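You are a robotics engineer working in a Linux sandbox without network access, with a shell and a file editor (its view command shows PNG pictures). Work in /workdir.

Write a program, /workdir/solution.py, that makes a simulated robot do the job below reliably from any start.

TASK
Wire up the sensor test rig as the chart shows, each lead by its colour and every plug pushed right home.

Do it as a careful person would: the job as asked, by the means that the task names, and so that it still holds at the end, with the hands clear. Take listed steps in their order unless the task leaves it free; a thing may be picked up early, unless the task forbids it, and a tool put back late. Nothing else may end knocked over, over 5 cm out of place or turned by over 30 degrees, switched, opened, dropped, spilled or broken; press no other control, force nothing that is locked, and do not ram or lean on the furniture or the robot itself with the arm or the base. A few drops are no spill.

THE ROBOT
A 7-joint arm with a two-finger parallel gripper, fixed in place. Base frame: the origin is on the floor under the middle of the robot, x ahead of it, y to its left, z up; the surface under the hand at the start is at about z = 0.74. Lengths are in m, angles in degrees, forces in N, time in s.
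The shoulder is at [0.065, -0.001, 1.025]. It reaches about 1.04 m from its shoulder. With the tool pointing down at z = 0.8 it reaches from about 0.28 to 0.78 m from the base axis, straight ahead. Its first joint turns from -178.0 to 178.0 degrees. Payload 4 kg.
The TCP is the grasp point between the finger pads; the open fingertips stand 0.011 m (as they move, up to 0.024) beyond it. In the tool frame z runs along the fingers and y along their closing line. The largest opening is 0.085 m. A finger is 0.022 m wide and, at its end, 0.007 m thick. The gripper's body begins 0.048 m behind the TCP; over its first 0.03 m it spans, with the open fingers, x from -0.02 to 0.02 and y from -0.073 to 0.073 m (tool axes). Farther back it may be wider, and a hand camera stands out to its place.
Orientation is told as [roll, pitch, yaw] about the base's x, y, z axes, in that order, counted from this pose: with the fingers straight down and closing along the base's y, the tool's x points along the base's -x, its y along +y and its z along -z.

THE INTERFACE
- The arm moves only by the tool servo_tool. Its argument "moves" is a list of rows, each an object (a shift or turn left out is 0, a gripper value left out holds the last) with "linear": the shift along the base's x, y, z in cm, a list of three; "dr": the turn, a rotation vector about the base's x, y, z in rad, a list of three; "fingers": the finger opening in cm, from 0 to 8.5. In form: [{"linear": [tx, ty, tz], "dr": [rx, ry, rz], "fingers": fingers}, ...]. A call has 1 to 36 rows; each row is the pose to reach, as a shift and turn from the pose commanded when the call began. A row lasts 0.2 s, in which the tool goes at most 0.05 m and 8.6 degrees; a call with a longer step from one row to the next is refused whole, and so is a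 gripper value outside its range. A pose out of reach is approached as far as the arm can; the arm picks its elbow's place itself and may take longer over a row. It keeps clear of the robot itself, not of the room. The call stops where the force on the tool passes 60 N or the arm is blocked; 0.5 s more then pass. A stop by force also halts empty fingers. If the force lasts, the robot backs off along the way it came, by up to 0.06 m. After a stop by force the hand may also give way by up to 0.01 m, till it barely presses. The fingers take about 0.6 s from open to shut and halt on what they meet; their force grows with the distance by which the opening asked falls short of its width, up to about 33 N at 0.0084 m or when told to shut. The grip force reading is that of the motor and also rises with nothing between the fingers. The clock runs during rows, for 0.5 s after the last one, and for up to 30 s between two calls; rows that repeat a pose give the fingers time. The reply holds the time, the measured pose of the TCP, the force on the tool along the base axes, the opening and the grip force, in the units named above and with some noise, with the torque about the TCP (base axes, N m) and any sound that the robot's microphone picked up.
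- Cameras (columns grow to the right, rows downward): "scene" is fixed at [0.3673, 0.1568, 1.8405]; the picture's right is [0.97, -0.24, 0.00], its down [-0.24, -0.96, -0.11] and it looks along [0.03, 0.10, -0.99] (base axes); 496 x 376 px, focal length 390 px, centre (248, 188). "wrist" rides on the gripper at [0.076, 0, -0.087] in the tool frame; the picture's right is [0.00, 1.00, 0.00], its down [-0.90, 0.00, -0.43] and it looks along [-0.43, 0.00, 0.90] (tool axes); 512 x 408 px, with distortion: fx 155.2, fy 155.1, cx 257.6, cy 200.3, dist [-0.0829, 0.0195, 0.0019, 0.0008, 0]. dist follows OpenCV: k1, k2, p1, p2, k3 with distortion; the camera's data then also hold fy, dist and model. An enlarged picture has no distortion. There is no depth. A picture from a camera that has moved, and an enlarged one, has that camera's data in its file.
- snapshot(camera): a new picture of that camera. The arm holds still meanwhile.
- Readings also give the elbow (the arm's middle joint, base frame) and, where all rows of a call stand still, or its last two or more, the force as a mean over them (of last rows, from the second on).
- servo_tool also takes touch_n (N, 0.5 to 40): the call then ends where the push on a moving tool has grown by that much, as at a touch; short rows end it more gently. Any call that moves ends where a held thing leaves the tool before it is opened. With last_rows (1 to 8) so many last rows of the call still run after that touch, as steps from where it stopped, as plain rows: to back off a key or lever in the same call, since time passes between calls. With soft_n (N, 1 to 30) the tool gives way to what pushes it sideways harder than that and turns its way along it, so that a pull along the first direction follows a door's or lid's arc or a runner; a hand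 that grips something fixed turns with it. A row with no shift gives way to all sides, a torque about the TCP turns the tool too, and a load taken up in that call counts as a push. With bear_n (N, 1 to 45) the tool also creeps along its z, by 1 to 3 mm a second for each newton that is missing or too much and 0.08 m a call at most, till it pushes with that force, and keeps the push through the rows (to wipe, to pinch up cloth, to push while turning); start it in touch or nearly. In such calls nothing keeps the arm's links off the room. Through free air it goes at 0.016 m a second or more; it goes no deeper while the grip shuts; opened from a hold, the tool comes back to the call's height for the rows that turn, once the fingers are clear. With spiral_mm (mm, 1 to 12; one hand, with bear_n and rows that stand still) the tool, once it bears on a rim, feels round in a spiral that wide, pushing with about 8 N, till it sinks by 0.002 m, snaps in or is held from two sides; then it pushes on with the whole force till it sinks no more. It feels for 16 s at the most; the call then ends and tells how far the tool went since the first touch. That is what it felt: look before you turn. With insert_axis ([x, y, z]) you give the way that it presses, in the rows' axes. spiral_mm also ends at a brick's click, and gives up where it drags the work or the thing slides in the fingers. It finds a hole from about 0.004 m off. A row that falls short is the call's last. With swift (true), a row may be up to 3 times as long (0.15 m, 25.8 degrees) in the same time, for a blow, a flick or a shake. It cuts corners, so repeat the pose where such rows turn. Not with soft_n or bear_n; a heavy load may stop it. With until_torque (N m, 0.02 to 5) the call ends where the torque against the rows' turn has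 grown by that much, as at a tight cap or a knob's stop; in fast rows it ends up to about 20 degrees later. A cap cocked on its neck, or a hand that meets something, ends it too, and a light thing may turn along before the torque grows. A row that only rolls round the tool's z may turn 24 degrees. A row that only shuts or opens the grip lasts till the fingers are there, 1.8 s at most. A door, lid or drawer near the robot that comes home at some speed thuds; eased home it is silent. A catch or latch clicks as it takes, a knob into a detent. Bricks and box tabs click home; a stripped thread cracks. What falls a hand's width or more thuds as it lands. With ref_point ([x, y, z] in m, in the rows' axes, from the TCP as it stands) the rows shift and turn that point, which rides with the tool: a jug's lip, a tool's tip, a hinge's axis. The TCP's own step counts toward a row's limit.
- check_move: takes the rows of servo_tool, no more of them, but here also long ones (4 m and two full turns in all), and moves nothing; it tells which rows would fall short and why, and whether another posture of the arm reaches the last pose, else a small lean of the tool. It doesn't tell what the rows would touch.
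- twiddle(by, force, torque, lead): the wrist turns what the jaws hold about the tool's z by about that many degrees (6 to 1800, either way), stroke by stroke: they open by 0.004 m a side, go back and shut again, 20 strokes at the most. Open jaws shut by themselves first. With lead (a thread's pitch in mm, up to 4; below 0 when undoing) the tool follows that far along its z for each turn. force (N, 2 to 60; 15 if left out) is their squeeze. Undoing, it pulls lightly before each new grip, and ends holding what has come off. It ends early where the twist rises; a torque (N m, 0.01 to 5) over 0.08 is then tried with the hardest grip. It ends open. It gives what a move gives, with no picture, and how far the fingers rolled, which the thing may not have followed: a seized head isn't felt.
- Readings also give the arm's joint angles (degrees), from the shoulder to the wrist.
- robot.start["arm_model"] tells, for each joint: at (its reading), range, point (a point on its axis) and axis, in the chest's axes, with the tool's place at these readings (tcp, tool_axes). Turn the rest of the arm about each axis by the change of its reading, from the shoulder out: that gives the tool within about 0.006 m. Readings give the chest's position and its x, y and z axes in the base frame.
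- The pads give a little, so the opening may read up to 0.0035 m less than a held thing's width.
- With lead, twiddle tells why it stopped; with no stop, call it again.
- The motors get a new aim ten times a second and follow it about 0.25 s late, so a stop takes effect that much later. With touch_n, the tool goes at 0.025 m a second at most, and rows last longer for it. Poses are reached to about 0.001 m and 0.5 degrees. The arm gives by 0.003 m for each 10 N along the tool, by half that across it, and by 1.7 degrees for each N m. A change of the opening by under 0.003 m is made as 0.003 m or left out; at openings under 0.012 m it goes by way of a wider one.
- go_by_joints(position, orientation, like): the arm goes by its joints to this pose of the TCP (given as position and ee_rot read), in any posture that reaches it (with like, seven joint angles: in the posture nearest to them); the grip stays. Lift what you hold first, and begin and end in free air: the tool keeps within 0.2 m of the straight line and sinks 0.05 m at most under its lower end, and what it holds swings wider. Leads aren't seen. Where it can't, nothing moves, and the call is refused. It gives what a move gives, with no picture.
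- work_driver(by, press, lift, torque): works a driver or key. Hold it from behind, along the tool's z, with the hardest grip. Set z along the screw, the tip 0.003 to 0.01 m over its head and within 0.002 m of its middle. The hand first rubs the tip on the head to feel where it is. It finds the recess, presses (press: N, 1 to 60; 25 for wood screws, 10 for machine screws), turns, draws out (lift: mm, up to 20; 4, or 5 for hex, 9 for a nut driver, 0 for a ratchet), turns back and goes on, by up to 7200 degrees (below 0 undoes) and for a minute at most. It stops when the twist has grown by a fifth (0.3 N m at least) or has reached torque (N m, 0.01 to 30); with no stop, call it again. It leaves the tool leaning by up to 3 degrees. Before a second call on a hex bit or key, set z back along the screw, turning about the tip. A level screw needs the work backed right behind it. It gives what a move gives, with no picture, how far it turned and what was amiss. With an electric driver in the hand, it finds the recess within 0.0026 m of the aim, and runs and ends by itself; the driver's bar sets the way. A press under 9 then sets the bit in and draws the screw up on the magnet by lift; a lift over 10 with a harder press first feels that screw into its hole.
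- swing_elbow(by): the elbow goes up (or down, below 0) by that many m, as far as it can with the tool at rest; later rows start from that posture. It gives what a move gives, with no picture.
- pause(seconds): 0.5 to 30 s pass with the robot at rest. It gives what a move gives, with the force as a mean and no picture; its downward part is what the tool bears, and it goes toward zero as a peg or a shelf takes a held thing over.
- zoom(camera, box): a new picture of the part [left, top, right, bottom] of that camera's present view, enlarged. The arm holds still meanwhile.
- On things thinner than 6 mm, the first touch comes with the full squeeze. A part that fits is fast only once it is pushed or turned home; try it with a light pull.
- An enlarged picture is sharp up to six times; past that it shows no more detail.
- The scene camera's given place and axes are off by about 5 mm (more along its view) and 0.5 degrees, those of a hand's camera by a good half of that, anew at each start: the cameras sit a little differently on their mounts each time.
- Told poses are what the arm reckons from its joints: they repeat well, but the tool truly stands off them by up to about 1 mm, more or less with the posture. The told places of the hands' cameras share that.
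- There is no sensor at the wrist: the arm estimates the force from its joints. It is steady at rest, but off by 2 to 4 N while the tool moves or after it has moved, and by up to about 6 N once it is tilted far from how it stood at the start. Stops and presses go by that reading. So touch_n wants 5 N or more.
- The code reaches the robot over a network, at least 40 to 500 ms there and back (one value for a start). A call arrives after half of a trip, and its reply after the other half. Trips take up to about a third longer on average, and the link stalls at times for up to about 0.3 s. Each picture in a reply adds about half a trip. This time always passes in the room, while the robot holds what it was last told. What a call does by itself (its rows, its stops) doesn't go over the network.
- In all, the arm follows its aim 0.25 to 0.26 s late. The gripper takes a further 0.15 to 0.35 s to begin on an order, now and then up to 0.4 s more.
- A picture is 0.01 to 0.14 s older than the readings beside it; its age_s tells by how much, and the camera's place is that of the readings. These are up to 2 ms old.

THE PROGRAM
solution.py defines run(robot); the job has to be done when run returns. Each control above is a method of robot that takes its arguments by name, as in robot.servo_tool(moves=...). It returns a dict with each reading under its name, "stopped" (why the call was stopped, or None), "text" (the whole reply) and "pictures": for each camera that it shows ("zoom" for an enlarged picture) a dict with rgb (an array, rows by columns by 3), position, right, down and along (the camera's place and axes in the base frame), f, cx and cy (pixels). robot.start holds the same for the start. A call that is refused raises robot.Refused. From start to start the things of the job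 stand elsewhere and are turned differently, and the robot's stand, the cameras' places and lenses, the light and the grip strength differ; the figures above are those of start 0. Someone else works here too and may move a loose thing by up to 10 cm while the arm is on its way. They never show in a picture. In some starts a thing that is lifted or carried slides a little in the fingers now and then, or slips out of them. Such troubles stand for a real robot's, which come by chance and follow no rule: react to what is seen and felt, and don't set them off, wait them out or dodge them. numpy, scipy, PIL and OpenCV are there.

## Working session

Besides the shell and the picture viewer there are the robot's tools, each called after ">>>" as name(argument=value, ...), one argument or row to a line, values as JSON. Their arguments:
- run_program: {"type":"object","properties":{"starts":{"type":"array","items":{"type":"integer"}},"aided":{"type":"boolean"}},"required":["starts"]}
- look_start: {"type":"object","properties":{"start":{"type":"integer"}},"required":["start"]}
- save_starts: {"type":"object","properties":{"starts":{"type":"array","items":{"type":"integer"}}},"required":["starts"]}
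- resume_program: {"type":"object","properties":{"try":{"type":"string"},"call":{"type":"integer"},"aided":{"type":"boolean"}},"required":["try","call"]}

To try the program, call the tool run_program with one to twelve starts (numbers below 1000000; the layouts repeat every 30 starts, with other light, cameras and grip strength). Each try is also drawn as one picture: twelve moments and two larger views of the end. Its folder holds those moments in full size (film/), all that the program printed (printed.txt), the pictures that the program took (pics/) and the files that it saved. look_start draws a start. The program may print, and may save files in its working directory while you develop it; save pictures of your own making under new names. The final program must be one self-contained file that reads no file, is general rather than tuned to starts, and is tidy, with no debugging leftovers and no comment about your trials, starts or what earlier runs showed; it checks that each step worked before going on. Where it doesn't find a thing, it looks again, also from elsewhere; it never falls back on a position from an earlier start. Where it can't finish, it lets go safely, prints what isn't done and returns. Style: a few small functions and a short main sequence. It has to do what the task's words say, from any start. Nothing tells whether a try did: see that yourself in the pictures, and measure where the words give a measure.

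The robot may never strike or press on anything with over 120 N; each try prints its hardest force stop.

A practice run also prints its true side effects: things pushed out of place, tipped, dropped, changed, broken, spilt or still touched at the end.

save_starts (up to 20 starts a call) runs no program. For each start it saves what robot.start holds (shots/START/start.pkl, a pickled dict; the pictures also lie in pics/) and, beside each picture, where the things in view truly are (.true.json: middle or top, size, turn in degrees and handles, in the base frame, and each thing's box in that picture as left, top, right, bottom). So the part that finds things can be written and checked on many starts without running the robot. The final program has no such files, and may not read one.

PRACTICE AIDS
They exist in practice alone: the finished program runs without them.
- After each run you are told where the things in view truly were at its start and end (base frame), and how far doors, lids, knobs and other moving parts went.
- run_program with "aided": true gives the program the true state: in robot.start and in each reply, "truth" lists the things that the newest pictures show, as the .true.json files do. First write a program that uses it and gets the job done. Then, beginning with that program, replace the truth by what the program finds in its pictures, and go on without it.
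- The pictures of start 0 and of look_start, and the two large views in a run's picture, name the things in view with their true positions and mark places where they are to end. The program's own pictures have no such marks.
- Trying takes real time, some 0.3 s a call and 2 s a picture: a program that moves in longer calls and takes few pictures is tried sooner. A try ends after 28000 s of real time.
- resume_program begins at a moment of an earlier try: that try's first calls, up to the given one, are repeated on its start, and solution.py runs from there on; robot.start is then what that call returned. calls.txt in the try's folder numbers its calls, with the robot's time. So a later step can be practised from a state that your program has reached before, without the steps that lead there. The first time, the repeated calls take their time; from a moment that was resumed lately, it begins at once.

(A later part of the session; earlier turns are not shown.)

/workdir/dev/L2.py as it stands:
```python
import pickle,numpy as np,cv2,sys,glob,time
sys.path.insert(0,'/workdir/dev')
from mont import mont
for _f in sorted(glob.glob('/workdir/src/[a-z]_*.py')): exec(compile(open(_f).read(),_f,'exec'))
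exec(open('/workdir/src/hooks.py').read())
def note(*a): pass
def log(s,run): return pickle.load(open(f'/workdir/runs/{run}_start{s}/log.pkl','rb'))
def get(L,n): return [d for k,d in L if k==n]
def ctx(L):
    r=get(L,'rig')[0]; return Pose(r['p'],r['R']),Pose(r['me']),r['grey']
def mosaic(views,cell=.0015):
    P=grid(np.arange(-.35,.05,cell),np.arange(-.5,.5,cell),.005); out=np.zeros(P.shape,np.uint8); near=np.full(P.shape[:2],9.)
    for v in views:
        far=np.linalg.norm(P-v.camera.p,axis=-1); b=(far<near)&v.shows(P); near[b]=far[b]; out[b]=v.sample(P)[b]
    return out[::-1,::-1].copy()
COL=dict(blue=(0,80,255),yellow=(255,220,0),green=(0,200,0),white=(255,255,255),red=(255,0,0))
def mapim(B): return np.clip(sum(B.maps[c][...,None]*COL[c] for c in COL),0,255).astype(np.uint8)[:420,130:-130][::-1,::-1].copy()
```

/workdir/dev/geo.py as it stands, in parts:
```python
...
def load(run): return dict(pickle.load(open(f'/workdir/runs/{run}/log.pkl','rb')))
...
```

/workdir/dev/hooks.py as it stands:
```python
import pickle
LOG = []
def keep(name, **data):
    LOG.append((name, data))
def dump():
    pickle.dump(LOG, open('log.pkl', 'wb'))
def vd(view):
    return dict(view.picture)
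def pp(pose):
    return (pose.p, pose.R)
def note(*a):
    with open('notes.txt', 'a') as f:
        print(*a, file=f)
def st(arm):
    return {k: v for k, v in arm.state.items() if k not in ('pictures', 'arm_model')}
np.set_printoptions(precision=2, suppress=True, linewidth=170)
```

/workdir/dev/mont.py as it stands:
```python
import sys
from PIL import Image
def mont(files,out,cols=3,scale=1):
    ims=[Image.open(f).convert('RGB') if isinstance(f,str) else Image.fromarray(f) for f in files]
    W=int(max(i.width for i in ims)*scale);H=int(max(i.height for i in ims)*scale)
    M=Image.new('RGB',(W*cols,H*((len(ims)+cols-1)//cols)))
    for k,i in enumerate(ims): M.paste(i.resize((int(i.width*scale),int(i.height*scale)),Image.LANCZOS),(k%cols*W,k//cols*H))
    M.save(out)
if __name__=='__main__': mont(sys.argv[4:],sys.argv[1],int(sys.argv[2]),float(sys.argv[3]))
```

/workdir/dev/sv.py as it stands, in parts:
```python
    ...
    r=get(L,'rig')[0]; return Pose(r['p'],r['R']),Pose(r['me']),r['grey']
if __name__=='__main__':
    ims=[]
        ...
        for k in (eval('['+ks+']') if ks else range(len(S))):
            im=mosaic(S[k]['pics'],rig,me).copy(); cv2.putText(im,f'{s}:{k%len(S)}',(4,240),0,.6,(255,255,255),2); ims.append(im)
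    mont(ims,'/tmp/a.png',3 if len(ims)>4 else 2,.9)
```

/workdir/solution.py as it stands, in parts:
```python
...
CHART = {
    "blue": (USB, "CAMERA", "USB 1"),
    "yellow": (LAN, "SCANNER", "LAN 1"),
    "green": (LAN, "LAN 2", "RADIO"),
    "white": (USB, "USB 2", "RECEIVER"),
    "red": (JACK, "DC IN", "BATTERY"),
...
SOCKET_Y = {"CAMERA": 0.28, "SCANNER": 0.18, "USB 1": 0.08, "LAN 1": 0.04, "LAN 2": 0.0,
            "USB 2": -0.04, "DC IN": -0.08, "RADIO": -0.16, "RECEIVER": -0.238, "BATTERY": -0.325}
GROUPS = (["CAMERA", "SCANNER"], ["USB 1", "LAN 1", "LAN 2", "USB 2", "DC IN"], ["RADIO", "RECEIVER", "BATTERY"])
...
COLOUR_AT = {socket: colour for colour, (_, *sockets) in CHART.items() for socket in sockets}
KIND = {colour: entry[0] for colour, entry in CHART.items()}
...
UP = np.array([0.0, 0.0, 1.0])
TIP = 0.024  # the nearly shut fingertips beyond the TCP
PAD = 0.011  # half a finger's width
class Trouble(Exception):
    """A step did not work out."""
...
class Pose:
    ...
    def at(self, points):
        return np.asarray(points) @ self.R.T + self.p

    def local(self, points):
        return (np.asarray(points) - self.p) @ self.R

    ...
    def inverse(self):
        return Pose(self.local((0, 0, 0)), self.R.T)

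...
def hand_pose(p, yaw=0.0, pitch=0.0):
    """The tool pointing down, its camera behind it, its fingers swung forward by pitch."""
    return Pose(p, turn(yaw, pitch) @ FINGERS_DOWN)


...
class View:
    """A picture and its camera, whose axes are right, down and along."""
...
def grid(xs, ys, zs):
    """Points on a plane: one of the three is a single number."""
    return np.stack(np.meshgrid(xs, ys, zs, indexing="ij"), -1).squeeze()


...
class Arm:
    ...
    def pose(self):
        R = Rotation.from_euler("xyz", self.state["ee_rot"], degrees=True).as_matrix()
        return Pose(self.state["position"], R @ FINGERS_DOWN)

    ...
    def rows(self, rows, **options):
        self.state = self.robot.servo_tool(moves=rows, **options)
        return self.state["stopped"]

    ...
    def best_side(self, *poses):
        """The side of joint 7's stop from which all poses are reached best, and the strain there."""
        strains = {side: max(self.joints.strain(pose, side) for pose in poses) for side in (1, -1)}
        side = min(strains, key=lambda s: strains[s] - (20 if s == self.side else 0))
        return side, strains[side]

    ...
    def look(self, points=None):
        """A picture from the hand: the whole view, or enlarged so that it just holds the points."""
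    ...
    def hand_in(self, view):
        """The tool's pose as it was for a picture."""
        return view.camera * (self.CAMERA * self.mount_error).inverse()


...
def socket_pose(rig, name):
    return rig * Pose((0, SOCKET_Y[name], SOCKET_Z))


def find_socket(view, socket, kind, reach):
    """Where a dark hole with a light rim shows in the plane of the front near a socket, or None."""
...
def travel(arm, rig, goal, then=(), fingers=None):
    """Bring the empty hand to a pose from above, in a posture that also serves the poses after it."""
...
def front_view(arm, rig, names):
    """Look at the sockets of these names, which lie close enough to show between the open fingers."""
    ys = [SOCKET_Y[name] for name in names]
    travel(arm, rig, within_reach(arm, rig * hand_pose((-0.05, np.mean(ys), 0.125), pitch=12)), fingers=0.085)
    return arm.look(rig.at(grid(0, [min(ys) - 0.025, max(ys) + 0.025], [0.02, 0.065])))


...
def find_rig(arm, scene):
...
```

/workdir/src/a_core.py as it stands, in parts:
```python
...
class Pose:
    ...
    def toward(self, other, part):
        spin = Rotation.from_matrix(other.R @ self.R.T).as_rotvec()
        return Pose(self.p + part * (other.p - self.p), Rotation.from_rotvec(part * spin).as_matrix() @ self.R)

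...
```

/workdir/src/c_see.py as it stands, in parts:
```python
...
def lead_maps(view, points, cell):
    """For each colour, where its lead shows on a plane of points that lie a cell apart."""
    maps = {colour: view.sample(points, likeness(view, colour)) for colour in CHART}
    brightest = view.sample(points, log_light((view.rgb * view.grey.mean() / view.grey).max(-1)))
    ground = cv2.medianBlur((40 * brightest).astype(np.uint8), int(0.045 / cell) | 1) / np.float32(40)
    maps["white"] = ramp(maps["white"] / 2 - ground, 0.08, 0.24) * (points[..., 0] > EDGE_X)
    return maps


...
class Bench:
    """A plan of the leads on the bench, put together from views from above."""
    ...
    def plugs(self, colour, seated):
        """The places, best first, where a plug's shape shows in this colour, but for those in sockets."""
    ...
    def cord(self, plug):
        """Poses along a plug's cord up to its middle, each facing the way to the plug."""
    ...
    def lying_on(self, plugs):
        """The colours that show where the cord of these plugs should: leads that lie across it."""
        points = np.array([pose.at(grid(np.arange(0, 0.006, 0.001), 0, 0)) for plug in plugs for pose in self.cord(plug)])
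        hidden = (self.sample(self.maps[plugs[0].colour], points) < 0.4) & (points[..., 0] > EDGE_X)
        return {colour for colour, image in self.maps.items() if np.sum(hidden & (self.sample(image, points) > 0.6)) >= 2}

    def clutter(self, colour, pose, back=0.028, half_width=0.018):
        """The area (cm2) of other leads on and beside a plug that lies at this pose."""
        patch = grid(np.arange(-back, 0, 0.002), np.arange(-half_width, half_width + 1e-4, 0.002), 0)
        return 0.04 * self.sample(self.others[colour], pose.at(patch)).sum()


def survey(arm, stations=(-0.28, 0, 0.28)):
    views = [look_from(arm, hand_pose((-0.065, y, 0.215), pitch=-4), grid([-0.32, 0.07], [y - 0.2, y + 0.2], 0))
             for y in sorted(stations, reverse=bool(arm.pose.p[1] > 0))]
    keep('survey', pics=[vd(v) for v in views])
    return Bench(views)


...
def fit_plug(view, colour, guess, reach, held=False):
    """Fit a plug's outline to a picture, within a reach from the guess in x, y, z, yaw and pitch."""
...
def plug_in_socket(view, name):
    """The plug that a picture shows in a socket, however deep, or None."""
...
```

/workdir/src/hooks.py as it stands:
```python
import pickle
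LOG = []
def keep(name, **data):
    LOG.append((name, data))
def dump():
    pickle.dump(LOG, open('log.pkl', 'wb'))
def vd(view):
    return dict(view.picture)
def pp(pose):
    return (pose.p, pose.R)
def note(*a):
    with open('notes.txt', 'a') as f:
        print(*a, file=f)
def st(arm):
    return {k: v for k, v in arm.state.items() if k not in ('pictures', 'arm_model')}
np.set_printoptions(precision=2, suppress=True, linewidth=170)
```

View /tmp/a.png

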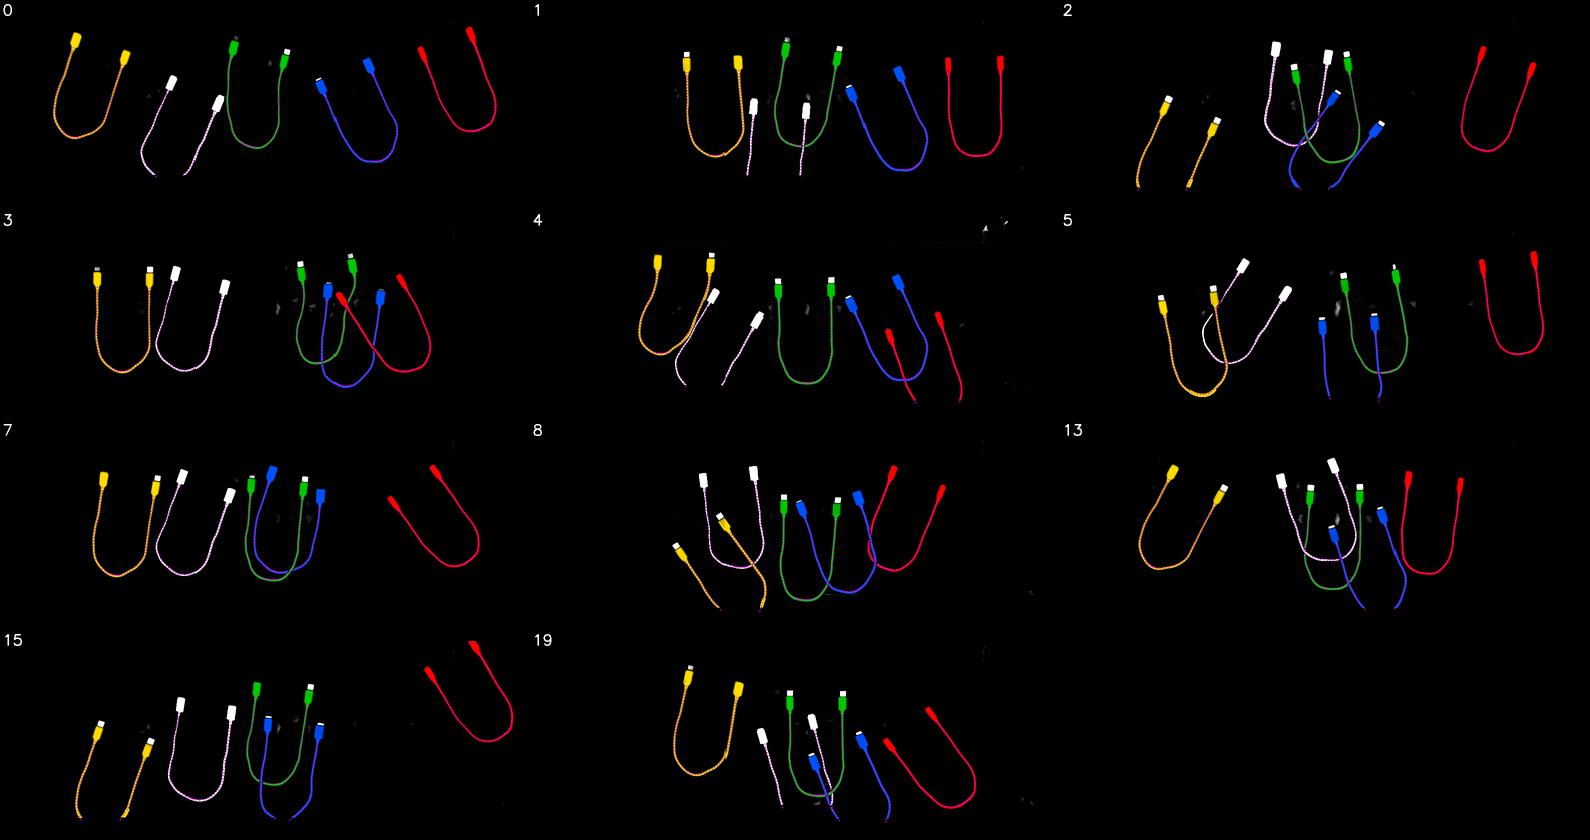

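```bash
cd /workdir; sed -i 's/ground, 0.08, 0.24)/ground, 0.1, 0.26)/' src/c_see.py
cat > src/d_hand.py <<'E'
# ---------------------------------------------------------------- handling plugs

def grip_on(kind, pitch, high=False):
    """The tool's pose in a plug's frame. A high grip keeps the fingertips above cords beside the plug."""
    tips = (0.0048 if high else 0.0008) + PAD * abs(np.sin(np.radians(pitch)))
    return hand_pose((-0.014, 0, tips - kind.height / 2), pitch=pitch) * Pose((0, 0, -TIP))


def hand_is_clear(hand, seated):
    """Whether the nearly shut hand keeps off the rig and the plugs in it."""
    slices = ((PAD, 0.02, TIP), (PAD, 0.022, 0), (0.015, 0.042, -0.018), (0.02, 0.07, -0.048), (0.04, 0.045, -0.08))
    points = [grid([-x, x], np.linspace(-y, y, 9), z).reshape(-1, 3) for x, y, z in slices]
    x, y, z = hand.at(np.vstack(points + [grid(0.11, [-0.03, 0, 0.03], -0.07)])).T
    clear = z > np.select([x > 0.04, x > 0.002, x > -0.004, x > -0.01], [0.13, 0.105, 0.072, 0.015], -1)
    for name in seated:
        clear &= (z > 0.052) | (x < -0.06) | (abs(y - SOCKET_Y[name]) > 0.012)
    return clear.all()


def come_down(arm, goal):
    """Lower the hand to a pose, feeling its way at the end. Returns how far above it the hand stopped."""
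    arm.move(goal + 0.025 * UP, goal + 0.012 * UP, step=0.02)
    arm.move(goal, step=0.002, touch_n=8)
    note('  down', arm.state['stopped'], 1000 * (arm.pose.p - goal.p), arm.force)
    return arm.pose.p[2] - goal.p[2]


def let_go(arm):
    arm.grip(max(arm.width, 0.012) + 0.008)
    arm.move(arm.pose + (-0.005, 0, 0.035), step=0.02)


def pick_up(arm, plug, grip, goal):
    """Look closely at a plug and grip it. Returns its pose in the tool's frame."""
    kind = KIND[plug.colour]
    way = [plug.pose.toward(goal, part) * grip for part in (0, 0.5, 1)]
    travel(arm, plug.pose * grip + 0.04 * UP, then=way, fingers=kind.width + SLACK)
    view = arm.look(plug.pose.at(grid([-0.05, 0.02], [-0.03, 0.03], 0)))
    plug = fit_plug(view, plug.colour, plug.pose, (0.007, 0.006, 0, 14, 0))
    keep('hover', pic=vd(view), pose=pp(plug.pose), fit=plug.fit, colour=plug.colour)
    note('  hover', round(plug.fit, 2), np.array(arm.state['joint angles']))
    if plug.fit < 0.5:
        raise Trouble(f"the {plug.colour} plug is no longer where it was")
    if come_down(arm, plug.pose * grip) > 0.0015:
        raise Trouble(f"something is in the way of the fingers at the {plug.colour} plug")
    held = Pose((0, 0, (plug.pose * grip).p[2] - arm.pose.p[2])) * Pose(R=grip.R) * Pose(-grip.p @ grip.R)
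    held = (grip + UP * (arm.pose.p[2] - (plug.pose * grip).p[2])).inverse()
    arm.grip(0)
    note('  grip', arm.width, arm.force)
    if abs(arm.width - kind.width) > 0.0012:
        raise Trouble(f"the fingers did not close on the {plug.colour} plug's sides")
    return held


def carry(arm, held, goal):
    """Take a held plug over the other leads to a pose, and stop if its cord catches."""
    start = arm.pose * held
    over = [Pose((min(pose.p[0], -0.075), pose.p[1], 0.06), pose.R) for pose in (start, goal)]
    stop = arm.move(*[pose * held.inverse() for pose in (start + 0.012 * UP, *over, goal)], step=0.025, touch_n=10)
    note('  carried', stop, arm.width, arm.force, 1000 * ((arm.pose * held).p - goal.p), np.array(arm.state['joint angles']))
    if arm.width < 0.005:
        raise Trouble("the plug slipped out of the fingers")
    if np.linalg.norm((arm.pose * held).p - goal.p) > 0.005:
        raise Trouble("the plug could not be carried all the way")


def lay_down(arm, held, spot):
    carry(arm, held, spot + 0.025 * UP)
    come_down(arm, spot * held.inverse() + 0.0005 * UP)
    let_go(arm)


def push_home(arm, held):
    """Push a plug that is before or in its socket till it snaps, feeling for the hole if it meets the rim."""
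    def depth():
        return (arm.pose * held).p[0]

    def snapped():
        note('  push', arm.state['stopped'], arm.state.get('heard'), round(1000 * depth(), 1), arm.force)
        return "snap" in str(arm.state.get("heard"))

    for force in (22, 30, 36):
        arm.move(arm.pose + AHEAD * (0.018 - depth()), step=0.001, touch_n=force)
        if snapped() or force > 22 and depth() > -0.001:
            return
        if depth() < -0.005:
            arm.rows([{}] * 3, bear_n=26, spiral_mm=3, insert_axis=list(arm.frame.R[:, 0]))
            if snapped():
                return
    if depth() < -0.005:
        arm.move(arm.pose + -0.02 * AHEAD, step=0.004)
        raise Trouble("the plug did not go into its socket")


def plug_in(arm, held, name):
    """Bring a held plug before its socket, check the two against each other, and push it home."""
    colour, socket = COLOUR_AT[name], socket_pose(name)
    kind = KIND[colour]
    carry(arm, held, socket + -(kind.nose + 0.012) * AHEAD)
    view = arm.look((arm.pose * held).at(grid([-0.04, 0.03], [-0.015, 0.015], 0)))
    guess = arm.hand_in(view) * held
    plug = fit_plug(view, colour, guess, (0.006, 0, 0.005, 0, 15), held=True)
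    slip = guess.inverse() * plug.pose
    hole = find_socket(view, socket, kind, 0.003)
    note('  inhand', round(plug.fit, 2), 1000 * slip.p, round(slip.pitch, 1), 'hole', None if hole is None else 1000 * socket.local(hole))
    keep('inhand', pic=vd(view), guess=pp(guess), seen=pp(plug.pose), colour=colour, socket=name, state=st(arm))
    if np.linalg.norm(slip.p) > 0.004 or abs(slip.pitch) > 8:
        raise Trouble("the plug has slid in the fingers")
    arm.move(Pose((socket.p if hole is None else hole) - (kind.nose + 0.002) * AHEAD) * held.inverse(), step=0.005)
    push_home(arm, held)
    let_go(arm)


def make_sure(arm, name, view):
    """Whether a socket has its plug right home. One that stands out is pushed once or twice more."""
    kind, socket = KIND[COLOUR_AT[name]], socket_pose(name)
    for pushes_left in (2, 1, 0):
        plug = plug_in_socket(view, name)
        keep('seated', pic=vd(view), socket=name)
        if plug is None or plug.pose.p[0] > -0.0018 or not pushes_left:
            return plug is not None and plug.pose.p[0] > -0.0018
        grip = grip_on(kind, next((pitch for pitch in (15, 5) if arm.best_side(socket * grip_on(kind, pitch))[1] < 50), 25))
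        travel(arm, plug.pose * grip + 0.035 * UP, then=[socket * grip], fingers=kind.width + SLACK)
        come_down(arm, Pose(socket.p + AHEAD * plug.pose.p[0]) * grip)
        arm.grip(0)
        push_home(arm, grip.inverse())
        let_go(arm)
        view = socket_view(arm, name)


def socket_view(arm, name):
    return arm.look(socket_pose(name).at(grid([-0.045, 0.01], [-0.02, 0.02], 0)))


def tug(arm, bench, plug, seated):
    """Draw a plug that can't be gripped out onto the open bench, by its cord."""
    x, y, _ = plug.pose.p
    shift = np.array([-0.07 if x > -0.15 else 0.05, np.clip(-0.2 * y, -0.05, 0.05), 0.012])
    for place in bench.cord(plug)[2:]:
        hand = hand_pose((*place.p[:2], TIP + 0.0008), place.yaw)
        free = bench.clutter(plug.colour, place * Pose(0.014 * AHEAD), half_width=0.016) < 0.1
        if free and place.p[0] > EDGE_X + 0.015 and hand_is_clear(hand, seated) and arm.best_side(hand, hand + shift)[1] < 50:
            travel(arm, hand + 0.04 * UP, then=[hand, hand + shift], fingers=0.016)
            come_down(arm, hand)
            arm.grip(0.003)
            stop = arm.move(hand + 0.012 * UP, hand + shift, hand + shift * (1, 1, 0.2), step=0.01, touch_n=10)
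            note('  tugged', stop, arm.width, place.p)
            let_go(arm)
            return
    raise Trouble(f"the {plug.colour} lead can't be reached")


E
python - <<'E'
s=open('/workdir/src/d_hand.py').read()
s=s.replace("    held = Pose((0, 0, (plug.pose * grip).p[2] - arm.pose.p[2])) * Pose(R=grip.R) * Pose(-grip.p @ grip.R)\n","")
open('/workdir/src/d_hand.py','w').write(s)
E
cat > src/e_plan.py <<'E'
# ---------------------------------------------------------------- what to do next

Move = namedtuple("Move", "cost plug goal socket")


def under_loop(pose, colour):
    """Whether a plug at this pose would come to lie under that lead's loop."""
    left, right = (SOCKET_Y[name] for name in CHART[colour])
    return pose.p[0] > 0.41 * (left - right) - 0.255 and right - 0.028 < pose.p[1] < left + 0.028


def choose_lead(bench, loose, aside):
    """The lead to take next, and whether it is only to be laid aside."""
    above = {colour: bench.lying_on(plugs) - aside for colour, plugs in loose.items()}
    note('above', above)

    def traps(colour, others):
        return any(under_loop(plug.pose, colour) for other in others for plug in loose[other])

    def cost(order):
        return sum(3 * len(above[colour].intersection(order[k + 1:])) + traps(colour, order[k + 1:]) * (1 + 2 * (colour in aside))
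                   + 0.01 * k * (2 - len(loose[colour])) for k, colour in enumerate(order))

    first, *rest = min(permutations(loose), key=cost)
    return first, traps(first, rest) and first not in aside and len(loose[first]) == 2


def ends_of(bench, plugs, seated):
    """A lead's left and right end as (socket, loose plug or None, place), so that its legs don't cross."""
    left, right = CHART[plugs[0].colour]
    if left in seated:
        return (left, None, socket_pose(left).p), (right, plugs[0], plugs[0].pose.p)
    if right in seated:
        return (left, plugs[0], plugs[0].pose.p), (right, None, socket_pose(right).p)
    ends = [(plug, plug.pose.p) for plug in plugs] + [(None, bench.cord(plugs[0])[-1].p)]
    leftward = sum(plug.pose.R[:, 1] for plug in plugs) + (0, 0.5, 0)
    first, second = sorted(ends[:2], key=lambda end: -end[1] @ leftward)
    return (left, *first), (right, *second)


def possible_moves(bench, plugs, seated, keep_clear):
    """A lead's moves, best first: into a socket if the cord allows it, else to a clear spot on the way there."""
    colour, moves = plugs[0].colour, []
    ends = ends_of(bench, plugs, seated)
    spots = [Pose(p) for p in grid(LANE_X + np.arange(0, 0.13, 0.025), np.arange(-0.44, 0.46, 0.01), KIND[colour].height / 2).reshape(-1, 3)]

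    def cramp(goal, side, partner):
        return 100 * max(0, 0.05 - side * (goal.p[1] - partner[1]), np.linalg.norm((goal.p - partner)[:2]) - 0.28)

    def in_the_way(pose):
        return any(under_loop(pose, other) for other in keep_clear)

    for side, (name, plug, _), (other, _, partner) in ((1, *ends), (-1, *ends[::-1])):
        if plug is None or keep_clear and not in_the_way(plug.pose):
            continue
        socket, awkward = socket_pose(name), min(1, bench.clutter(colour, plug.pose))
        if not keep_clear and (other in seated or not cramp(socket, side, partner)):
            moves.append(Move(awkward - 10 + np.linalg.norm(socket.p - partner), plug, socket, name))
        for spot in spots:
            strain = cramp(spot, side, partner)
            if strain < 3 and np.linalg.norm(spot.p - plug.pose.p) > 0.015:
                gain = np.linalg.norm((plug.pose.p - socket.p) * (0.5, 1, 0)) - np.linalg.norm((spot.p - socket.p) * (0.5, 1, 0))
                crowd = 5 * bench.clutter(colour, spot, half_width=0.024) + 0.3 * bench.clutter(colour, spot, back=0.08)
                moves.append(Move(awkward + strain + crowd + 6 * in_the_way(spot) - 8 * gain, plug, spot, None))
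    return sorted(moves, key=lambda move: move.cost)


def choose_grip(arm, move, seated, high):
    """A grip with which the arm can make this move, or None."""
    pitches = (0, 5, -5) if high else (15, 5, 25) if move.socket else (15, 5, -5, 25, -15, -25)
    for pitch in pitches:
        grip = grip_on(KIND[move.plug.colour], pitch, high)
        way = [move.plug.pose.toward(move.goal, part) * grip for part in (0, 0.5, 1)]
        if hand_is_clear(way[0], seated) and (move.socket or hand_is_clear(way[2], seated)) and arm.best_side(*way)[1] < 50:
            return grip
    return None


def make_move(arm, move, grip):
    """Take a plug to its goal; if that goes wrong, put it back."""
    note(' move', move.plug.colour, 1000 * move.plug.pose.p[:2], round(move.plug.pose.yaw), '->', move.socket or 1000 * move.goal.p[:2], 'cost', round(float(move.cost), 1), 'pitch', round(-grip.pitch), 't', arm.state['time_s'])
    held = pick_up(arm, move.plug, grip, move.goal)
    origin = arm.pose * held
    try:
        if move.socket:
            plug_in(arm, held, move.socket)
        else:
            lay_down(arm, held, move.goal)
    except Trouble:
        if arm.width > 0.005:
            lay_down(arm, held, origin)
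        raise


def advance(arm, bench, plugs, seated, keep_clear, setbacks):
    """Make a lead's best move that the arm can make, or else tug it to a better place."""
    moves = possible_moves(bench, plugs, seated, keep_clear)
    plug = moves[0].plug if moves else plugs[0]
    covered = bench.clutter(plug.colour, plug.pose, back=0.024, half_width=0.003) > 0.15
    high = bench.clutter(plug.colour, plug.pose) > 0.15 or setbacks % 4 == 2
    if not covered and setbacks % 4 != 3:
        for move in [move for move in moves if move.plug is plug and not (high and move.socket)][:40]:
            grip = choose_grip(arm, move, seated, high)
            if grip is not None:
                make_move(arm, move, grip)
                if move.socket and make_sure(arm, move.socket, socket_view(arm, move.socket)):
                    seated.add(move.socket)
                return
    note(' tug', plug.colour, plug.pose.p, covered, high)
    tug(arm, bench, plug, seated)


# ---------------------------------------------------------------- the job

def find_loose(arm, seated):
    """The plan of the bench and the loose plugs on it, looked for from other places too if some are missing."""
    for stations in ((-0.28, 0, 0.28), (-0.42, -0.14, 0.14, 0.42)):
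        bench = survey(arm, stations)
        loose = {colour: bench.plugs(colour, seated)[:len(set(names) - seated)] for colour, names in CHART.items()}
        if sum(map(len, loose.values())) + len(seated) == len(SOCKET_Y):
            break
    note('loose', ' '.join(f"{c[0]}{p.fit:.2f}({1000 * p.pose.p[0]:.0f},{1000 * p.pose.p[1]:.0f},{p.pose.yaw:.0f})" for c in loose for p in loose[c]))
    return bench, {colour: plugs for colour, plugs in loose.items() if plugs}


def inspect(arm):
    """The sockets that have their plugs right home."""
    views = [front_view(arm, names) for names in GROUPS]
    return {name for view, names in zip(views, GROUPS) for name in names if make_sure(arm, name, view)}


def wire_up(arm, seated):
    """Move plugs until all are home, or until that has been tried long enough."""
    aside, colour, parking, setbacks = set(), None, False, 0
    for _ in range(45):
        bench, loose = find_loose(arm, seated)
        if not loose:
            home = inspect(arm)
            if home == seated:
                return
            seated.clear()
            seated.update(home)
            continue
        while True:
            if colour not in loose:
                (colour, parking), setbacks = choose_lead(bench, loose, aside), 0
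                note('LEAD', colour, parking)
            keep_clear = set(loose) - {colour} if parking else set()
            if not parking or any(under_loop(plug.pose, other) for plug in loose[colour] for other in keep_clear):
                break
            aside.add(colour)
            colour = None
        try:
            advance(arm, bench, loose[colour], seated, keep_clear, setbacks)
            setbacks = 0
        except Trouble as trouble:
            print("Trying again:", trouble)
            note(' TROUBLE', trouble)
            setbacks += 1
            let_go(arm)


def run(robot):
    arm, seated = Arm(robot), set()
    try:
        find_rig(arm)
        wire_up(arm, seated)
    except (Trouble, robot.Refused) as trouble:
        print("Stopped:", trouble)
    finally:
        dump()
    let_go(arm)
    missing = [name for name in SOCKET_Y if name not in seated]
    print("Not plugged in: " + ", ".join(missing) if missing else "All ten plugs are home.")


E
cat > build.sh <<'E'
cd /workdir; cat src/[a-z]_*.py src/hooks.py > solution.py; python -m pyflakes solution.py 2>/dev/null; python -c "compile(open('solution.py').read(),'s','exec')"
E
sh build.sh; ls shots | head -30 | tr '\n' ' '
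cat > dev/t15.py <<'E'
exec(open('/workdir/dev/L2.py').read())
D=pickle.load(open('/workdir/dev/plans.pkl','rb'))
class Rb: pass
for s,d in D.items():
    t=time.time()
    rb=Rb(); rb.start=pickle.load(open(f'/workdir/shots/{s}/start.pkl','rb')); arm=Arm(rb); arm.frame=Pose(d['p'],d['R'])
    B=Bench([View(p,arm.frame,Pose(d['me']),d['grey']) for p in d['pics']])
    loose={c:B.plugs(c,set())[:2] for c in CHART}
    c,park=choose_lead(B,loose,set())
    mv=possible_moves(B,loose[c],set(),set(loose)-{c} if park else set())
    out=None
    for k,m in enumerate(mv[:40]):
        g=choose_grip(arm,m,set(),False)
        if g is not None: out=(k,round(m.cost,1),m.plug.pose.p[:2],m.socket or m.goal.p[:2],round(-g.pitch)); break
    print(s,'base',arm.frame.local((.065,0,0))[:2],c,park,out,round(time.time()-t,1))
E
python dev/t15.py
```

```text
0 1 10 11 12 13 14 15 16 17 18 19 2 3 4 5 6 7 8 9 0 base [-0.59  0.03] blue True (0, np.float64(-0.3), array([-0.1 , -0.11]), array([-0.21, -0.05]), 15) 1.2
1 base [-0.59  0.08] blue True (0, np.float64(-0.2), array([-0.08, -0.2 ]), array([-0.19, -0.16]), 15) 1.1
2 base [-0.59  0.13] green True (0, np.float64(-0.2), array([-0.06, -0.04]), array([-0.19, -0.16]), 15) 1.0
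3 base [-0.47  0.18] white True (0, np.float64(-0.7), array([-0.08,  0.08]), array([-0.21, -0.04]), 15) 1.0
4 base [-0.64  0.13] blue True (0, np.float64(-0.7), array([-0.12, -0.11]), array([-0.19, -0.01]), 15) 1.1
5 base [-0.47  0.18] blue True (0, np.float64(-0.7), array([-0.16,  0.01]), array([-0.21,  0.11]), -5) 1.1
7 base [-0.54  0.13] green True (0, np.float64(0.1), array([-0.07, -0.08]), array([-0.19, -0.16]), 15) 1.1
8 base [-0.59  0.03] blue True (0, np.float64(0.0), array([-0.08, -0.12]), array([-0.19, -0.11]), 15) 1.1
13 base [-0.54  0.18] blue True (0, np.float64(-1.1), array([-0.16, -0.02]), array([-0.21,  0.15]), 5) 1.1
15 base [-0.54  0.18] blue True (0, np.float64(-0.6), array([-0.12, -0.01]), array([-0.21,  0.15]), 5) 1.1
19 base [-0.54  0.13] blue True (0, np.float64(0.1), array([-0.15, -0.13]), array([-0.19, -0.13]), 15) 1.0
```

>>> run_program(
  starts=[0,1,2,3],
  aided=true,
)

```text
start 0: the program ran to its end; ended at 1473 s after 450 calls; force stops 0; side effects: none; picture: runs/011_start0/film.png
truly, at the start (base frame, m): blue lead middle [0.509, 0.111, 0.743]; blue plug middle [0.502, 0.235, 0.744], turned -21.0 degrees; blue plug middle [0.598, 0.197, 0.744], turned -21.0 degrees; yellow lead middle [0.141, 0.551, 0.743]; yellow plug middle [0.222, 0.648, 0.746], turned -64.0 degrees; yellow plug middle [0.267, 0.554, 0.746], turned -64.0 degrees; green lead middle [0.37, 0.298, 0.743]; green plug middle [0.434, 0.414, 0.746], turned -60.0 degrees; green plug middle [0.486, 0.324, 0.746], turned -60.0 degrees; white lead middle [0.207, 0.362, 0.743]; white plug middle [0.292, 0.452, 0.744], turned -68.0 degrees; white plug middle [0.331, 0.356, 0.744], turned -68.0 degrees; red lead middle [0.694, 0.014, 0.743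]; red plug middle [0.691, 0.138, 0.745], turned -23.0 degrees; red plug middle [0.786, 0.098, 0.745], turned -23.0 degrees
truly, at the end (base frame, m): blue lead middle [0.293, 0.439, 0.763]; blue plug middle [0.294, 0.584, 0.782], turned -45.0 degrees; blue plug middle [0.436, 0.443, 0.782], turned -45.0 degrees; yellow lead middle [0.336, 0.39, 0.761]; yellow plug middle [0.367, 0.515, 0.782], turned -45.0 degrees; yellow plug middle [0.466, 0.416, 0.782], turned -45.0 degrees; green lead middle [0.484, 0.246, 0.761]; green plug middle [0.494, 0.388, 0.782], turned -45.0 degrees; green plug middle [0.608, 0.275, 0.782], turned -45.0 degrees; white lead middle [0.517, 0.214, 0.764]; white plug middle [0.521, 0.358, 0.782], turned -45.0 degrees; white plug middle [0.66, 0.218, 0.783], turned -45.0 degrees; red lead middle [0.568, 0.174, 0.766]; red plug middle [0.549, 0.33, 0.782], turned -45.0 degrees; red plug middle [0.722, 0.156, 0.782], turned -45.0 degrees; wiring chart middle [0.677, 0.603, 0.873], turned -29.0 degrees
All ten plugs are home.

start 1: the program ran to its end; ended at 2564 s after 801 calls; force stops 0; side effects: none; picture: runs/011_start1/film.png
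truly, at the start (base frame, m): blue lead middle [0.532, 0.064, 0.743]; blue plug middle [0.526, 0.188, 0.744], turned -22.0 degrees; blue plug middle [0.623, 0.149, 0.744], turned -22.0 degrees; yellow lead middle [0.297, 0.344, 0.743]; yellow plug middle [0.336, 0.464, 0.746], turned -42.0 degrees; yellow plug middle [0.413, 0.394, 0.746], turned -42.0 degrees; green lead middle [0.433, 0.236, 0.743]; green plug middle [0.497, 0.345, 0.746], turned -55.0 degrees; green plug middle [0.557, 0.26, 0.746], turned -55.0 degrees; white lead middle [0.316, 0.196, 0.742]; white plug middle [0.37, 0.308, 0.744], turned -50.0 degrees; white plug middle [0.436, 0.228, 0.745], turned -50.0 degrees; red lead middle [0.664, -0.026, 0.743]; red plug middle [0.704, 0.092, 0.745], turned -43.0 degrees; red plug middle [0.78, 0.021, 0.745], turned -43.0 degrees
truly, at the end (base frame, m): blue lead middle [0.282, 0.196, 0.743]; blue plug middle [0.275, 0.37, 0.744], turned -13.0 degrees; blue plug middle [0.42, 0.147, 0.744], turned -100.0 degrees; yellow lead middle [0.371, 0.354, 0.761]; yellow plug middle [0.402, 0.48, 0.782], turned -45.0 degrees; yellow plug middle [0.501, 0.381, 0.782], turned -45.0 degrees; green lead middle [0.506, 0.223, 0.76]; green plug middle [0.53, 0.353, 0.782], turned -45.0 degrees; green plug middle [0.643, 0.24, 0.782], turned -45.0 degrees; white lead middle [0.308, 0.211, 0.744]; white plug middle [0.403, 0.177, 0.744], turned -107.0 degrees; white plug middle [0.402, 0.133, 0.745], turned -116.0 degrees; red lead middle [0.664, -0.026, 0.743]; red plug middle [0.704, 0.092, 0.745], turned -43.0 degrees; red plug middle [0.78, 0.021, 0.745], turned -43.0 degrees
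Trying again: the plug slipped out of the fingers
Trying again: something is in the way of the fingers at the blue plug
Trying again: something is in the way of the fingers at the blue plug
Trying again: something is in the way of the fingers at the blue plug
Trying again: the blue lead can't be reached
Trying again: something is in the way of the fingers at the blue plug
Trying again: something is in the way of the fingers at the blue plug
Trying again: something is in the way of the fingers at the blue plug
Trying again: the blue lead can't be reached
Trying again: something is in the way of the fingers at the blue plug
Trying again: something is in the way of the fingers at the blue plug
Trying again: something is in the way of the fingers at the blue plug
Trying again: the blue lead can't be reached
Trying again: something is in the way of the fingers at the blue plug
Trying again: something is in the way of the fingers at the blue plug
Trying again: something is in the way of the fingers at the blue plug
Trying again: the blue lead can't be reached
Trying again: something is in the way of the fingers at the blue plug
Trying again: something is in the way of the fingers at the blue plug
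Trying again: something is in the way of the fingers at the blue plug
Trying again: the blue lead can't be reached
Trying again: something is in the way of the fingers at the blue plug
Trying again: something is in the way of the fingers at the blue plug
Trying again: something is in the way of the fingers at the blue plug
Trying again: the blue lead can't be reached
Trying again: something is in the way of the fingers at the blue plug
Trying again: something is in the way of the fingers at the blue plug
Trying again: something is in the way of the fingers at the blue plug
Trying again: the blue lead can't be reached
Trying again: something is in the way of the fingers at the blue plug
Trying again: something is in the way of the fingers at the blue plug
Trying again: something is in the way of the fingers at the blue plug
Trying again: the blue lead can't be reached
Not plugged in: CAMERA, USB 1, USB 2, DC IN, RECEIVER, BATTERY

start 2: the program ran to its end; ended at 1327 s after 433 calls; force stops 0; side effects: none; picture: runs/011_start2/film.png
truly, at the start (base frame, m): blue lead middle [0.383, 0.146, 0.743]; blue plug middle [0.487, 0.215, 0.745], turned -80.0 degrees; blue plug middle [0.503, 0.11, 0.744], turned -82.0 degrees; yellow lead middle [0.15, 0.35, 0.742]; yellow plug middle [0.239, 0.44, 0.746], turned -69.0 degrees; yellow plug middle [0.276, 0.343, 0.746], turned -69.0 degrees; green lead middle [0.448, 0.176, 0.745]; green plug middle [0.467, 0.299, 0.746], turned -35.0 degrees; green plug middle [0.558, 0.244, 0.746], turned -35.0 degrees; white lead middle [0.415, 0.256, 0.743]; white plug middle [0.476, 0.364, 0.744], turned -54.0 degrees; white plug middle [0.537, 0.28, 0.744], turned -54.0 degrees; red lead middle [0.684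, -0.03, 0.743]; red plug middle [0.761, 0.068, 0.745], turned -63.0 degrees; red plug middle [0.808, -0.025, 0.745], turned -63.0 degrees
truly, at the end (base frame, m): blue lead middle [0.363, 0.369, 0.761]; blue plug middle [0.365, 0.513, 0.782], turned -45.0 degrees; blue plug middle [0.506, 0.372, 0.782], turned -45.0 degrees; yellow lead middle [0.407, 0.319, 0.762]; yellow plug middle [0.438, 0.445, 0.782], turned -45.0 degrees; yellow plug middle [0.537, 0.346, 0.782], turned -45.0 degrees; green lead middle [0.545, 0.184, 0.76]; green plug middle [0.565, 0.317, 0.782], turned -45.0 degrees; green plug middle [0.678, 0.204, 0.782], turned -45.0 degrees; white lead middle [0.587, 0.145, 0.761]; white plug middle [0.591, 0.287, 0.782], turned -45.0 degrees; white plug middle [0.731, 0.147, 0.782], turned -45.0 degrees; red lead middle [0.637, 0.104, 0.766]; red plug middle [0.619, 0.259, 0.783], turned -45.0 degrees; red plug middle [0.793, 0.086, 0.782], turned -45.0 degrees; red log book middle [1.092, 0.223, 0.749], turned -53.0 degrees
Trying again: the plug has slid in the fingers
All ten plugs are home.

start 3: the program ran to its end; ended at 3256 s after 1216 calls; force stops 0; side effects: none; picture: runs/011_start3/film.png
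truly, at the start (base frame, m): blue lead middle [0.312, -0.34, 0.743]; blue plug middle [0.431, -0.301, 0.744], turned -95.0 degrees; blue plug middle [0.418, -0.406, 0.744], turned -97.0 degrees; yellow lead middle [0.341, 0.109, 0.743]; yellow plug middle [0.457, 0.16, 0.746], turned -91.0 degrees; yellow plug middle [0.455, 0.056, 0.746], turned -91.0 degrees; green lead middle [0.362, -0.292, 0.744]; green plug middle [0.467, -0.248, 0.746], turned -81.0 degrees; green plug middle [0.483, -0.351, 0.746], turned -81.0 degrees; white lead middle [0.342, -0.016, 0.743]; white plug middle [0.464, 0.005, 0.744], turned -105.0 degrees; white plug middle [0.438, -0.095, 0.744], turned -105.0 degrees; red lead middle [0.335, -0.441, 0.745]; red plug middle [0.416, -0.329, 0.748], turned -55.0 degrees; red plug middle [0.452, -0.448, 0.745], turned -60.0 degrees
truly, at the end (base frame, m): blue lead middle [0.429, -0.024, 0.762]; blue plug middle [0.521, 0.105, 0.782], turned -90.0 degrees; blue plug middle [0.521, -0.095, 0.782], turned -90.0 degrees; yellow lead middle [0.414, -0.054, 0.762]; yellow plug middle [0.524, 0.005, 0.782], turned -90.0 degrees; yellow plug middle [0.524, -0.135, 0.782], turned -90.0 degrees; green lead middle [0.325, -0.189, 0.746]; green plug middle [0.435, -0.294, 0.746], turned 74.0 degrees; green plug middle [0.396, -0.122, 0.746], turned 8.0 degrees; white lead middle [0.25, -0.109, 0.742]; white plug middle [0.313, -0.18, 0.744], turned -144.0 degrees; white plug middle [0.316, -0.216, 0.744], turned -131.0 degrees; red lead middle [0.356, -0.267, 0.748]; red plug middle [0.395, -0.082, 0.753], turned -26.0 degrees; red plug middle [0.448, -0.434, 0.745], turned -140.0 degrees; wiring chart middle [0.816, -0.217, 0.873], turned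 -84.0 degrees
Not plugged in: LAN 2, USB 2, DC IN, RADIO, RECEIVER, BATTERY
```

```bash
cd /workdir; cat > dev/sv2.py <<'E'
exec(open('/workdir/dev/L2.py').read())
if __name__=='__main__':
    ims=[]
    for arg in sys.argv[2:]:
        s,_,ks=arg.partition(':')
        L=log(s,sys.argv[1]); rig,me,grey=ctx(L); S=get(L,'survey')
        for k in (eval('list(np.r_['+ks+'])') if ks else range(len(S))):
            im=mosaic([View(p,rig,me,grey) for p in S[k]['pics']],.0018); cv2.putText(im,f'{s}:{k%len(S)}',(4,200),0,.6,(255,255,255),2); ims.append(im)
    mont(ims,'/tmp/a.png',3 if len(ims)>4 else 2,1)
E
grep -E "move|LEAD|TROUBLE|tug" runs/011_start1/notes.txt | head -24; echo; grep -E "move|LEAD|TROUBLE|tug" runs/011_start3/notes.txt | head -34; python dev/sv2.py 011 1:0:12
```

```text
LEAD blue True
 move blue [ -76.31 -203.08] 25 -> [-190. -160.] cost -0.2 pitch 15 t 92.0
 TROUBLE the plug slipped out of the fingers
 move blue [ -76.31 -200.08] 25 -> [-190. -160.] cost -0.2 pitch 15 t 150.4
 move blue [-117.31 -108.08] 25 -> [-215.   60.] cost -1.2 pitch 15 t 218.7
 move blue [-160.53 -139.03] -35 -> [-215.  -80.] cost -0.3 pitch 15 t 309.2
LEAD white True
 move white [-151.05  -24.22] -5 -> [-165. -190.] cost -1.1 pitch 15 t 356.8
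 move white [-139.48   83.62] 15 -> [-190. -120.] cost -0.1 pitch 15 t 426.1
 move white [-183.48 -125.62] -15 -> [-190. -110.] cost 0.1 pitch 15 t 496.6
 move white [-185.84 -120.79] -20 -> [-215. -120.] cost 0.1 pitch 15 t 559.8
LEAD green False
 move green [-27.3   15.76] -10 -> LAN 2 cost -9.9 pitch 15 t 624.1
 move green [-45.3  -87.24] -10 -> RADIO cost -9.8 pitch 15 t 693.5
LEAD yellow False
 move yellow [-57.1 216. ] 0 -> SCANNER cost -9.9 pitch 15 t 763.8
 move yellow [-52.15 114.12] 5 -> LAN 1 cost -9.9 pitch 15 t 813.6
LEAD blue False
 move blue [-221.28   40.  ] 40 -> [-165.  190.] cost -1.1 pitch 15 t 886.0
 move blue [-218.28  -76.  ] -40 -> [-90. 100.] cost -0.1 pitch 0 t 956.3
 TROUBLE something is in the way of the fingers at the blue plug
 move blue [-219.1  -77.9] -45 -> [-90. 100.] cost -0.1 pitch 0 t 999.1
 TROUBLE something is in the way of the fingers at the blue plug
 move blue [-220.1  -77.9] -45 -> [-90. 100.] cost -0.1 pitch 0 t 1055.5

LEAD white True
 move white [-81.48  76.38] -15 -> [-215.  -40.] cost -0.7 pitch 15 t 72.5
 move white [-54.21 177.43] 10 -> [-190.   10.] cost -0.9 pitch 5 t 139.7
 move white [-186.97   -7.47] -55 -> [-190.   10.] cost 0.1 pitch 5 t 227.9
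 move white [-180.88   -1.  ] -30 -> [-215.    0.] cost 0.1 pitch 5 t 290.5
LEAD yellow False
 move yellow [-67.1 231. ] 0 -> [-90.  60.] cost -1.2 pitch 15 t 354.5
 move yellow [-65.83 337.45] 30 -> SCANNER cost -9.8 pitch 15 t 423.2
 move yellow [-89.83  53.55] -30 -> LAN 1 cost -9.9 pitch 15 t 498.6
LEAD red True
 move red [-105.94 -144.26] 35 -> [-190. -190.] cost 1.1 pitch 0 t 569.3
LEAD green True
 move green [-56.3  -70.76] 10 -> [-90.   0.] cost -0.2 pitch 15 t 614.4
 move green [ -38.15 -172.88] 5 -> [-190. -150.] cost 0.6 pitch 15 t 680.5
LEAD blue False
 move blue [ -88.05 -127.22] -5 -> [-140.   30.] cost -1.2 pitch 15 t 747.5
 move blue [-102.21 -233.43] -10 -> [-90. -60.] cost -1.4 pitch 15 t 833.5
 move blue [-139.31   31.92] 25 -> [-90. 220.] cost -1.5 pitch 15 t 881.8
 move blue [-61.21 -70.57] 10 -> USB 1 cost -9.8 pitch 15 t 970.9
 move blue [-101.53  222.03] 35 -> CAMERA cost -9.8 pitch 15 t 1043.2
LEAD green False
 move green [-102.15    2.12] 5 -> [ -90. -150.] cost -1.0 pitch 15 t 1142.5
 move green [ -89.12 -152.29] -40 -> [ -90. -130.] cost 0.1 pitch 15 t 1238.8
 move green [ -90.83 -129.45] -30 -> [ -90. -110.] cost 0.1 pitch 15 t 1309.8
 move green [ -91.31 -114.45] -25 -> [ -90. -150.] cost -0.1 pitch 15 t 1380.1
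 move green [ -84.43 -148.4 ] -35 -> [ -90. -130.] cost 0.1 pitch 15 t 1453.0
 move green [ -89.83 -135.45] -30 -> [ -90. -120.] cost 0.1 pitch 15 t 1524.8
 move green [ -90.31 -124.45] -25 -> [ -90. -150.] cost -0.1 pitch 15 t 1595.7
 move green [ -85.12 -160.29] -40 -> [ -90. -140.] cost 0.1 pitch 15 t 1666.9
 move green [ -89.83 -137.45] -30 -> [ -90. -120.] cost 0.1 pitch 15 t 1737.7
 move green [ -90.31 -124.45] -25 -> [ -90. -150.] cost -0.1 pitch 15 t 1810.8
 move green [ -79.43 -145.4 ] -35 -> [ -90. -130.] cost 0.1 pitch 15 t 1883.4
 move green [ -90.83 -134.45] -30 -> [ -90. -110.] cost 0.1 pitch 15 t 1954.3
 move green [ -89.88 -113.41] -20 -> [ -90. -150.] cost -0.1 pitch 15 t 2026.8
```

View /tmp/a.png

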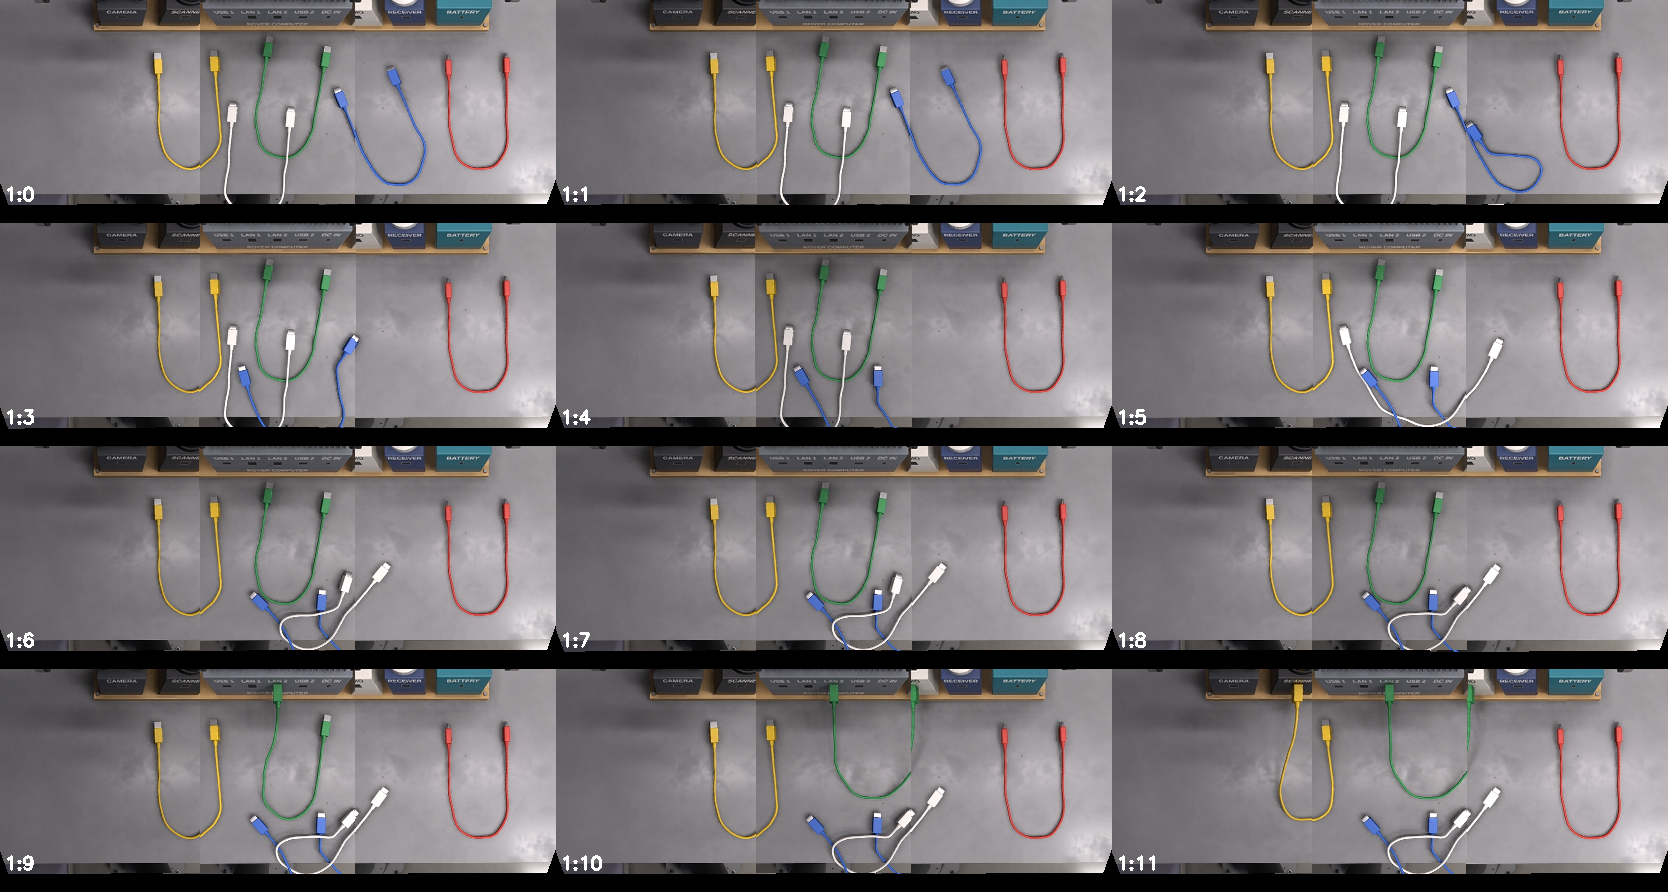

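```bash
cd /workdir; grep -A8 "t 92.0" runs/011_start1/notes.txt; grep -A3 "t 956.3" runs/011_start1/notes.txt;  python dev/sv2.py 011 3:1:17,-2,-1
```

```text
 move blue [ -76.31 -203.08] 25 -> [-190. -160.] cost -0.2 pitch 15 t 92.0
  hover 0.88 [   3.    46.6   -6.7   85.8  -13.4   41.4 -108.1]
  down None [-0.12 -0.36  0.43] [0.42 0.57 0.7 ]
  grip 0.0161 [0.71 0.42 0.6 ]
  carried stopped in row 4: the held thing left the tool; the commanded pose is now the measured one 0.0 [0.42 0.28 1.  ] [ 99.47 -39.97  30.  ] [   3.9   42.9   -5.4   90.   -14.    39.8 -112.2]
 TROUBLE the plug slipped out of the fingers
loose b0.98(-76,-200,25) b0.90(-116,-110,20) y0.97(-52,114,5) y0.89(-57,216,-0) g0.97(-27,16,-10) g0.97(-45,-87,-10) w0.94(-142,81,-5) w0.91(-151,-24,-5) r0.98(-54,-412,-0) r0.94(-57,-308,-0)
 move blue [ -76.31 -200.08] 25 -> [-190. -160.] cost -0.2 pitch 15 t 150.4
  hover 0.87 [   3.5   46.4   -7.1   86.1  -12.4   41.3 -109. ]
 move blue [-218.28  -76.  ] -40 -> [-90. 100.] cost -0.1 pitch 0 t 956.3
  hover 0.78 [  53.    37.9   43.9  115.9  -39.2   42.2 -159.5]
  down stopped in row 6: the force on the tool changed by as much as was asked; the commanded pose now lies on the row's line, as far along as the tool got [ 0.1  -0.19  4.56] [0.07 0.64 1.7 ]
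 TROUBLE something is in the way of the fingers at the blue plug
```

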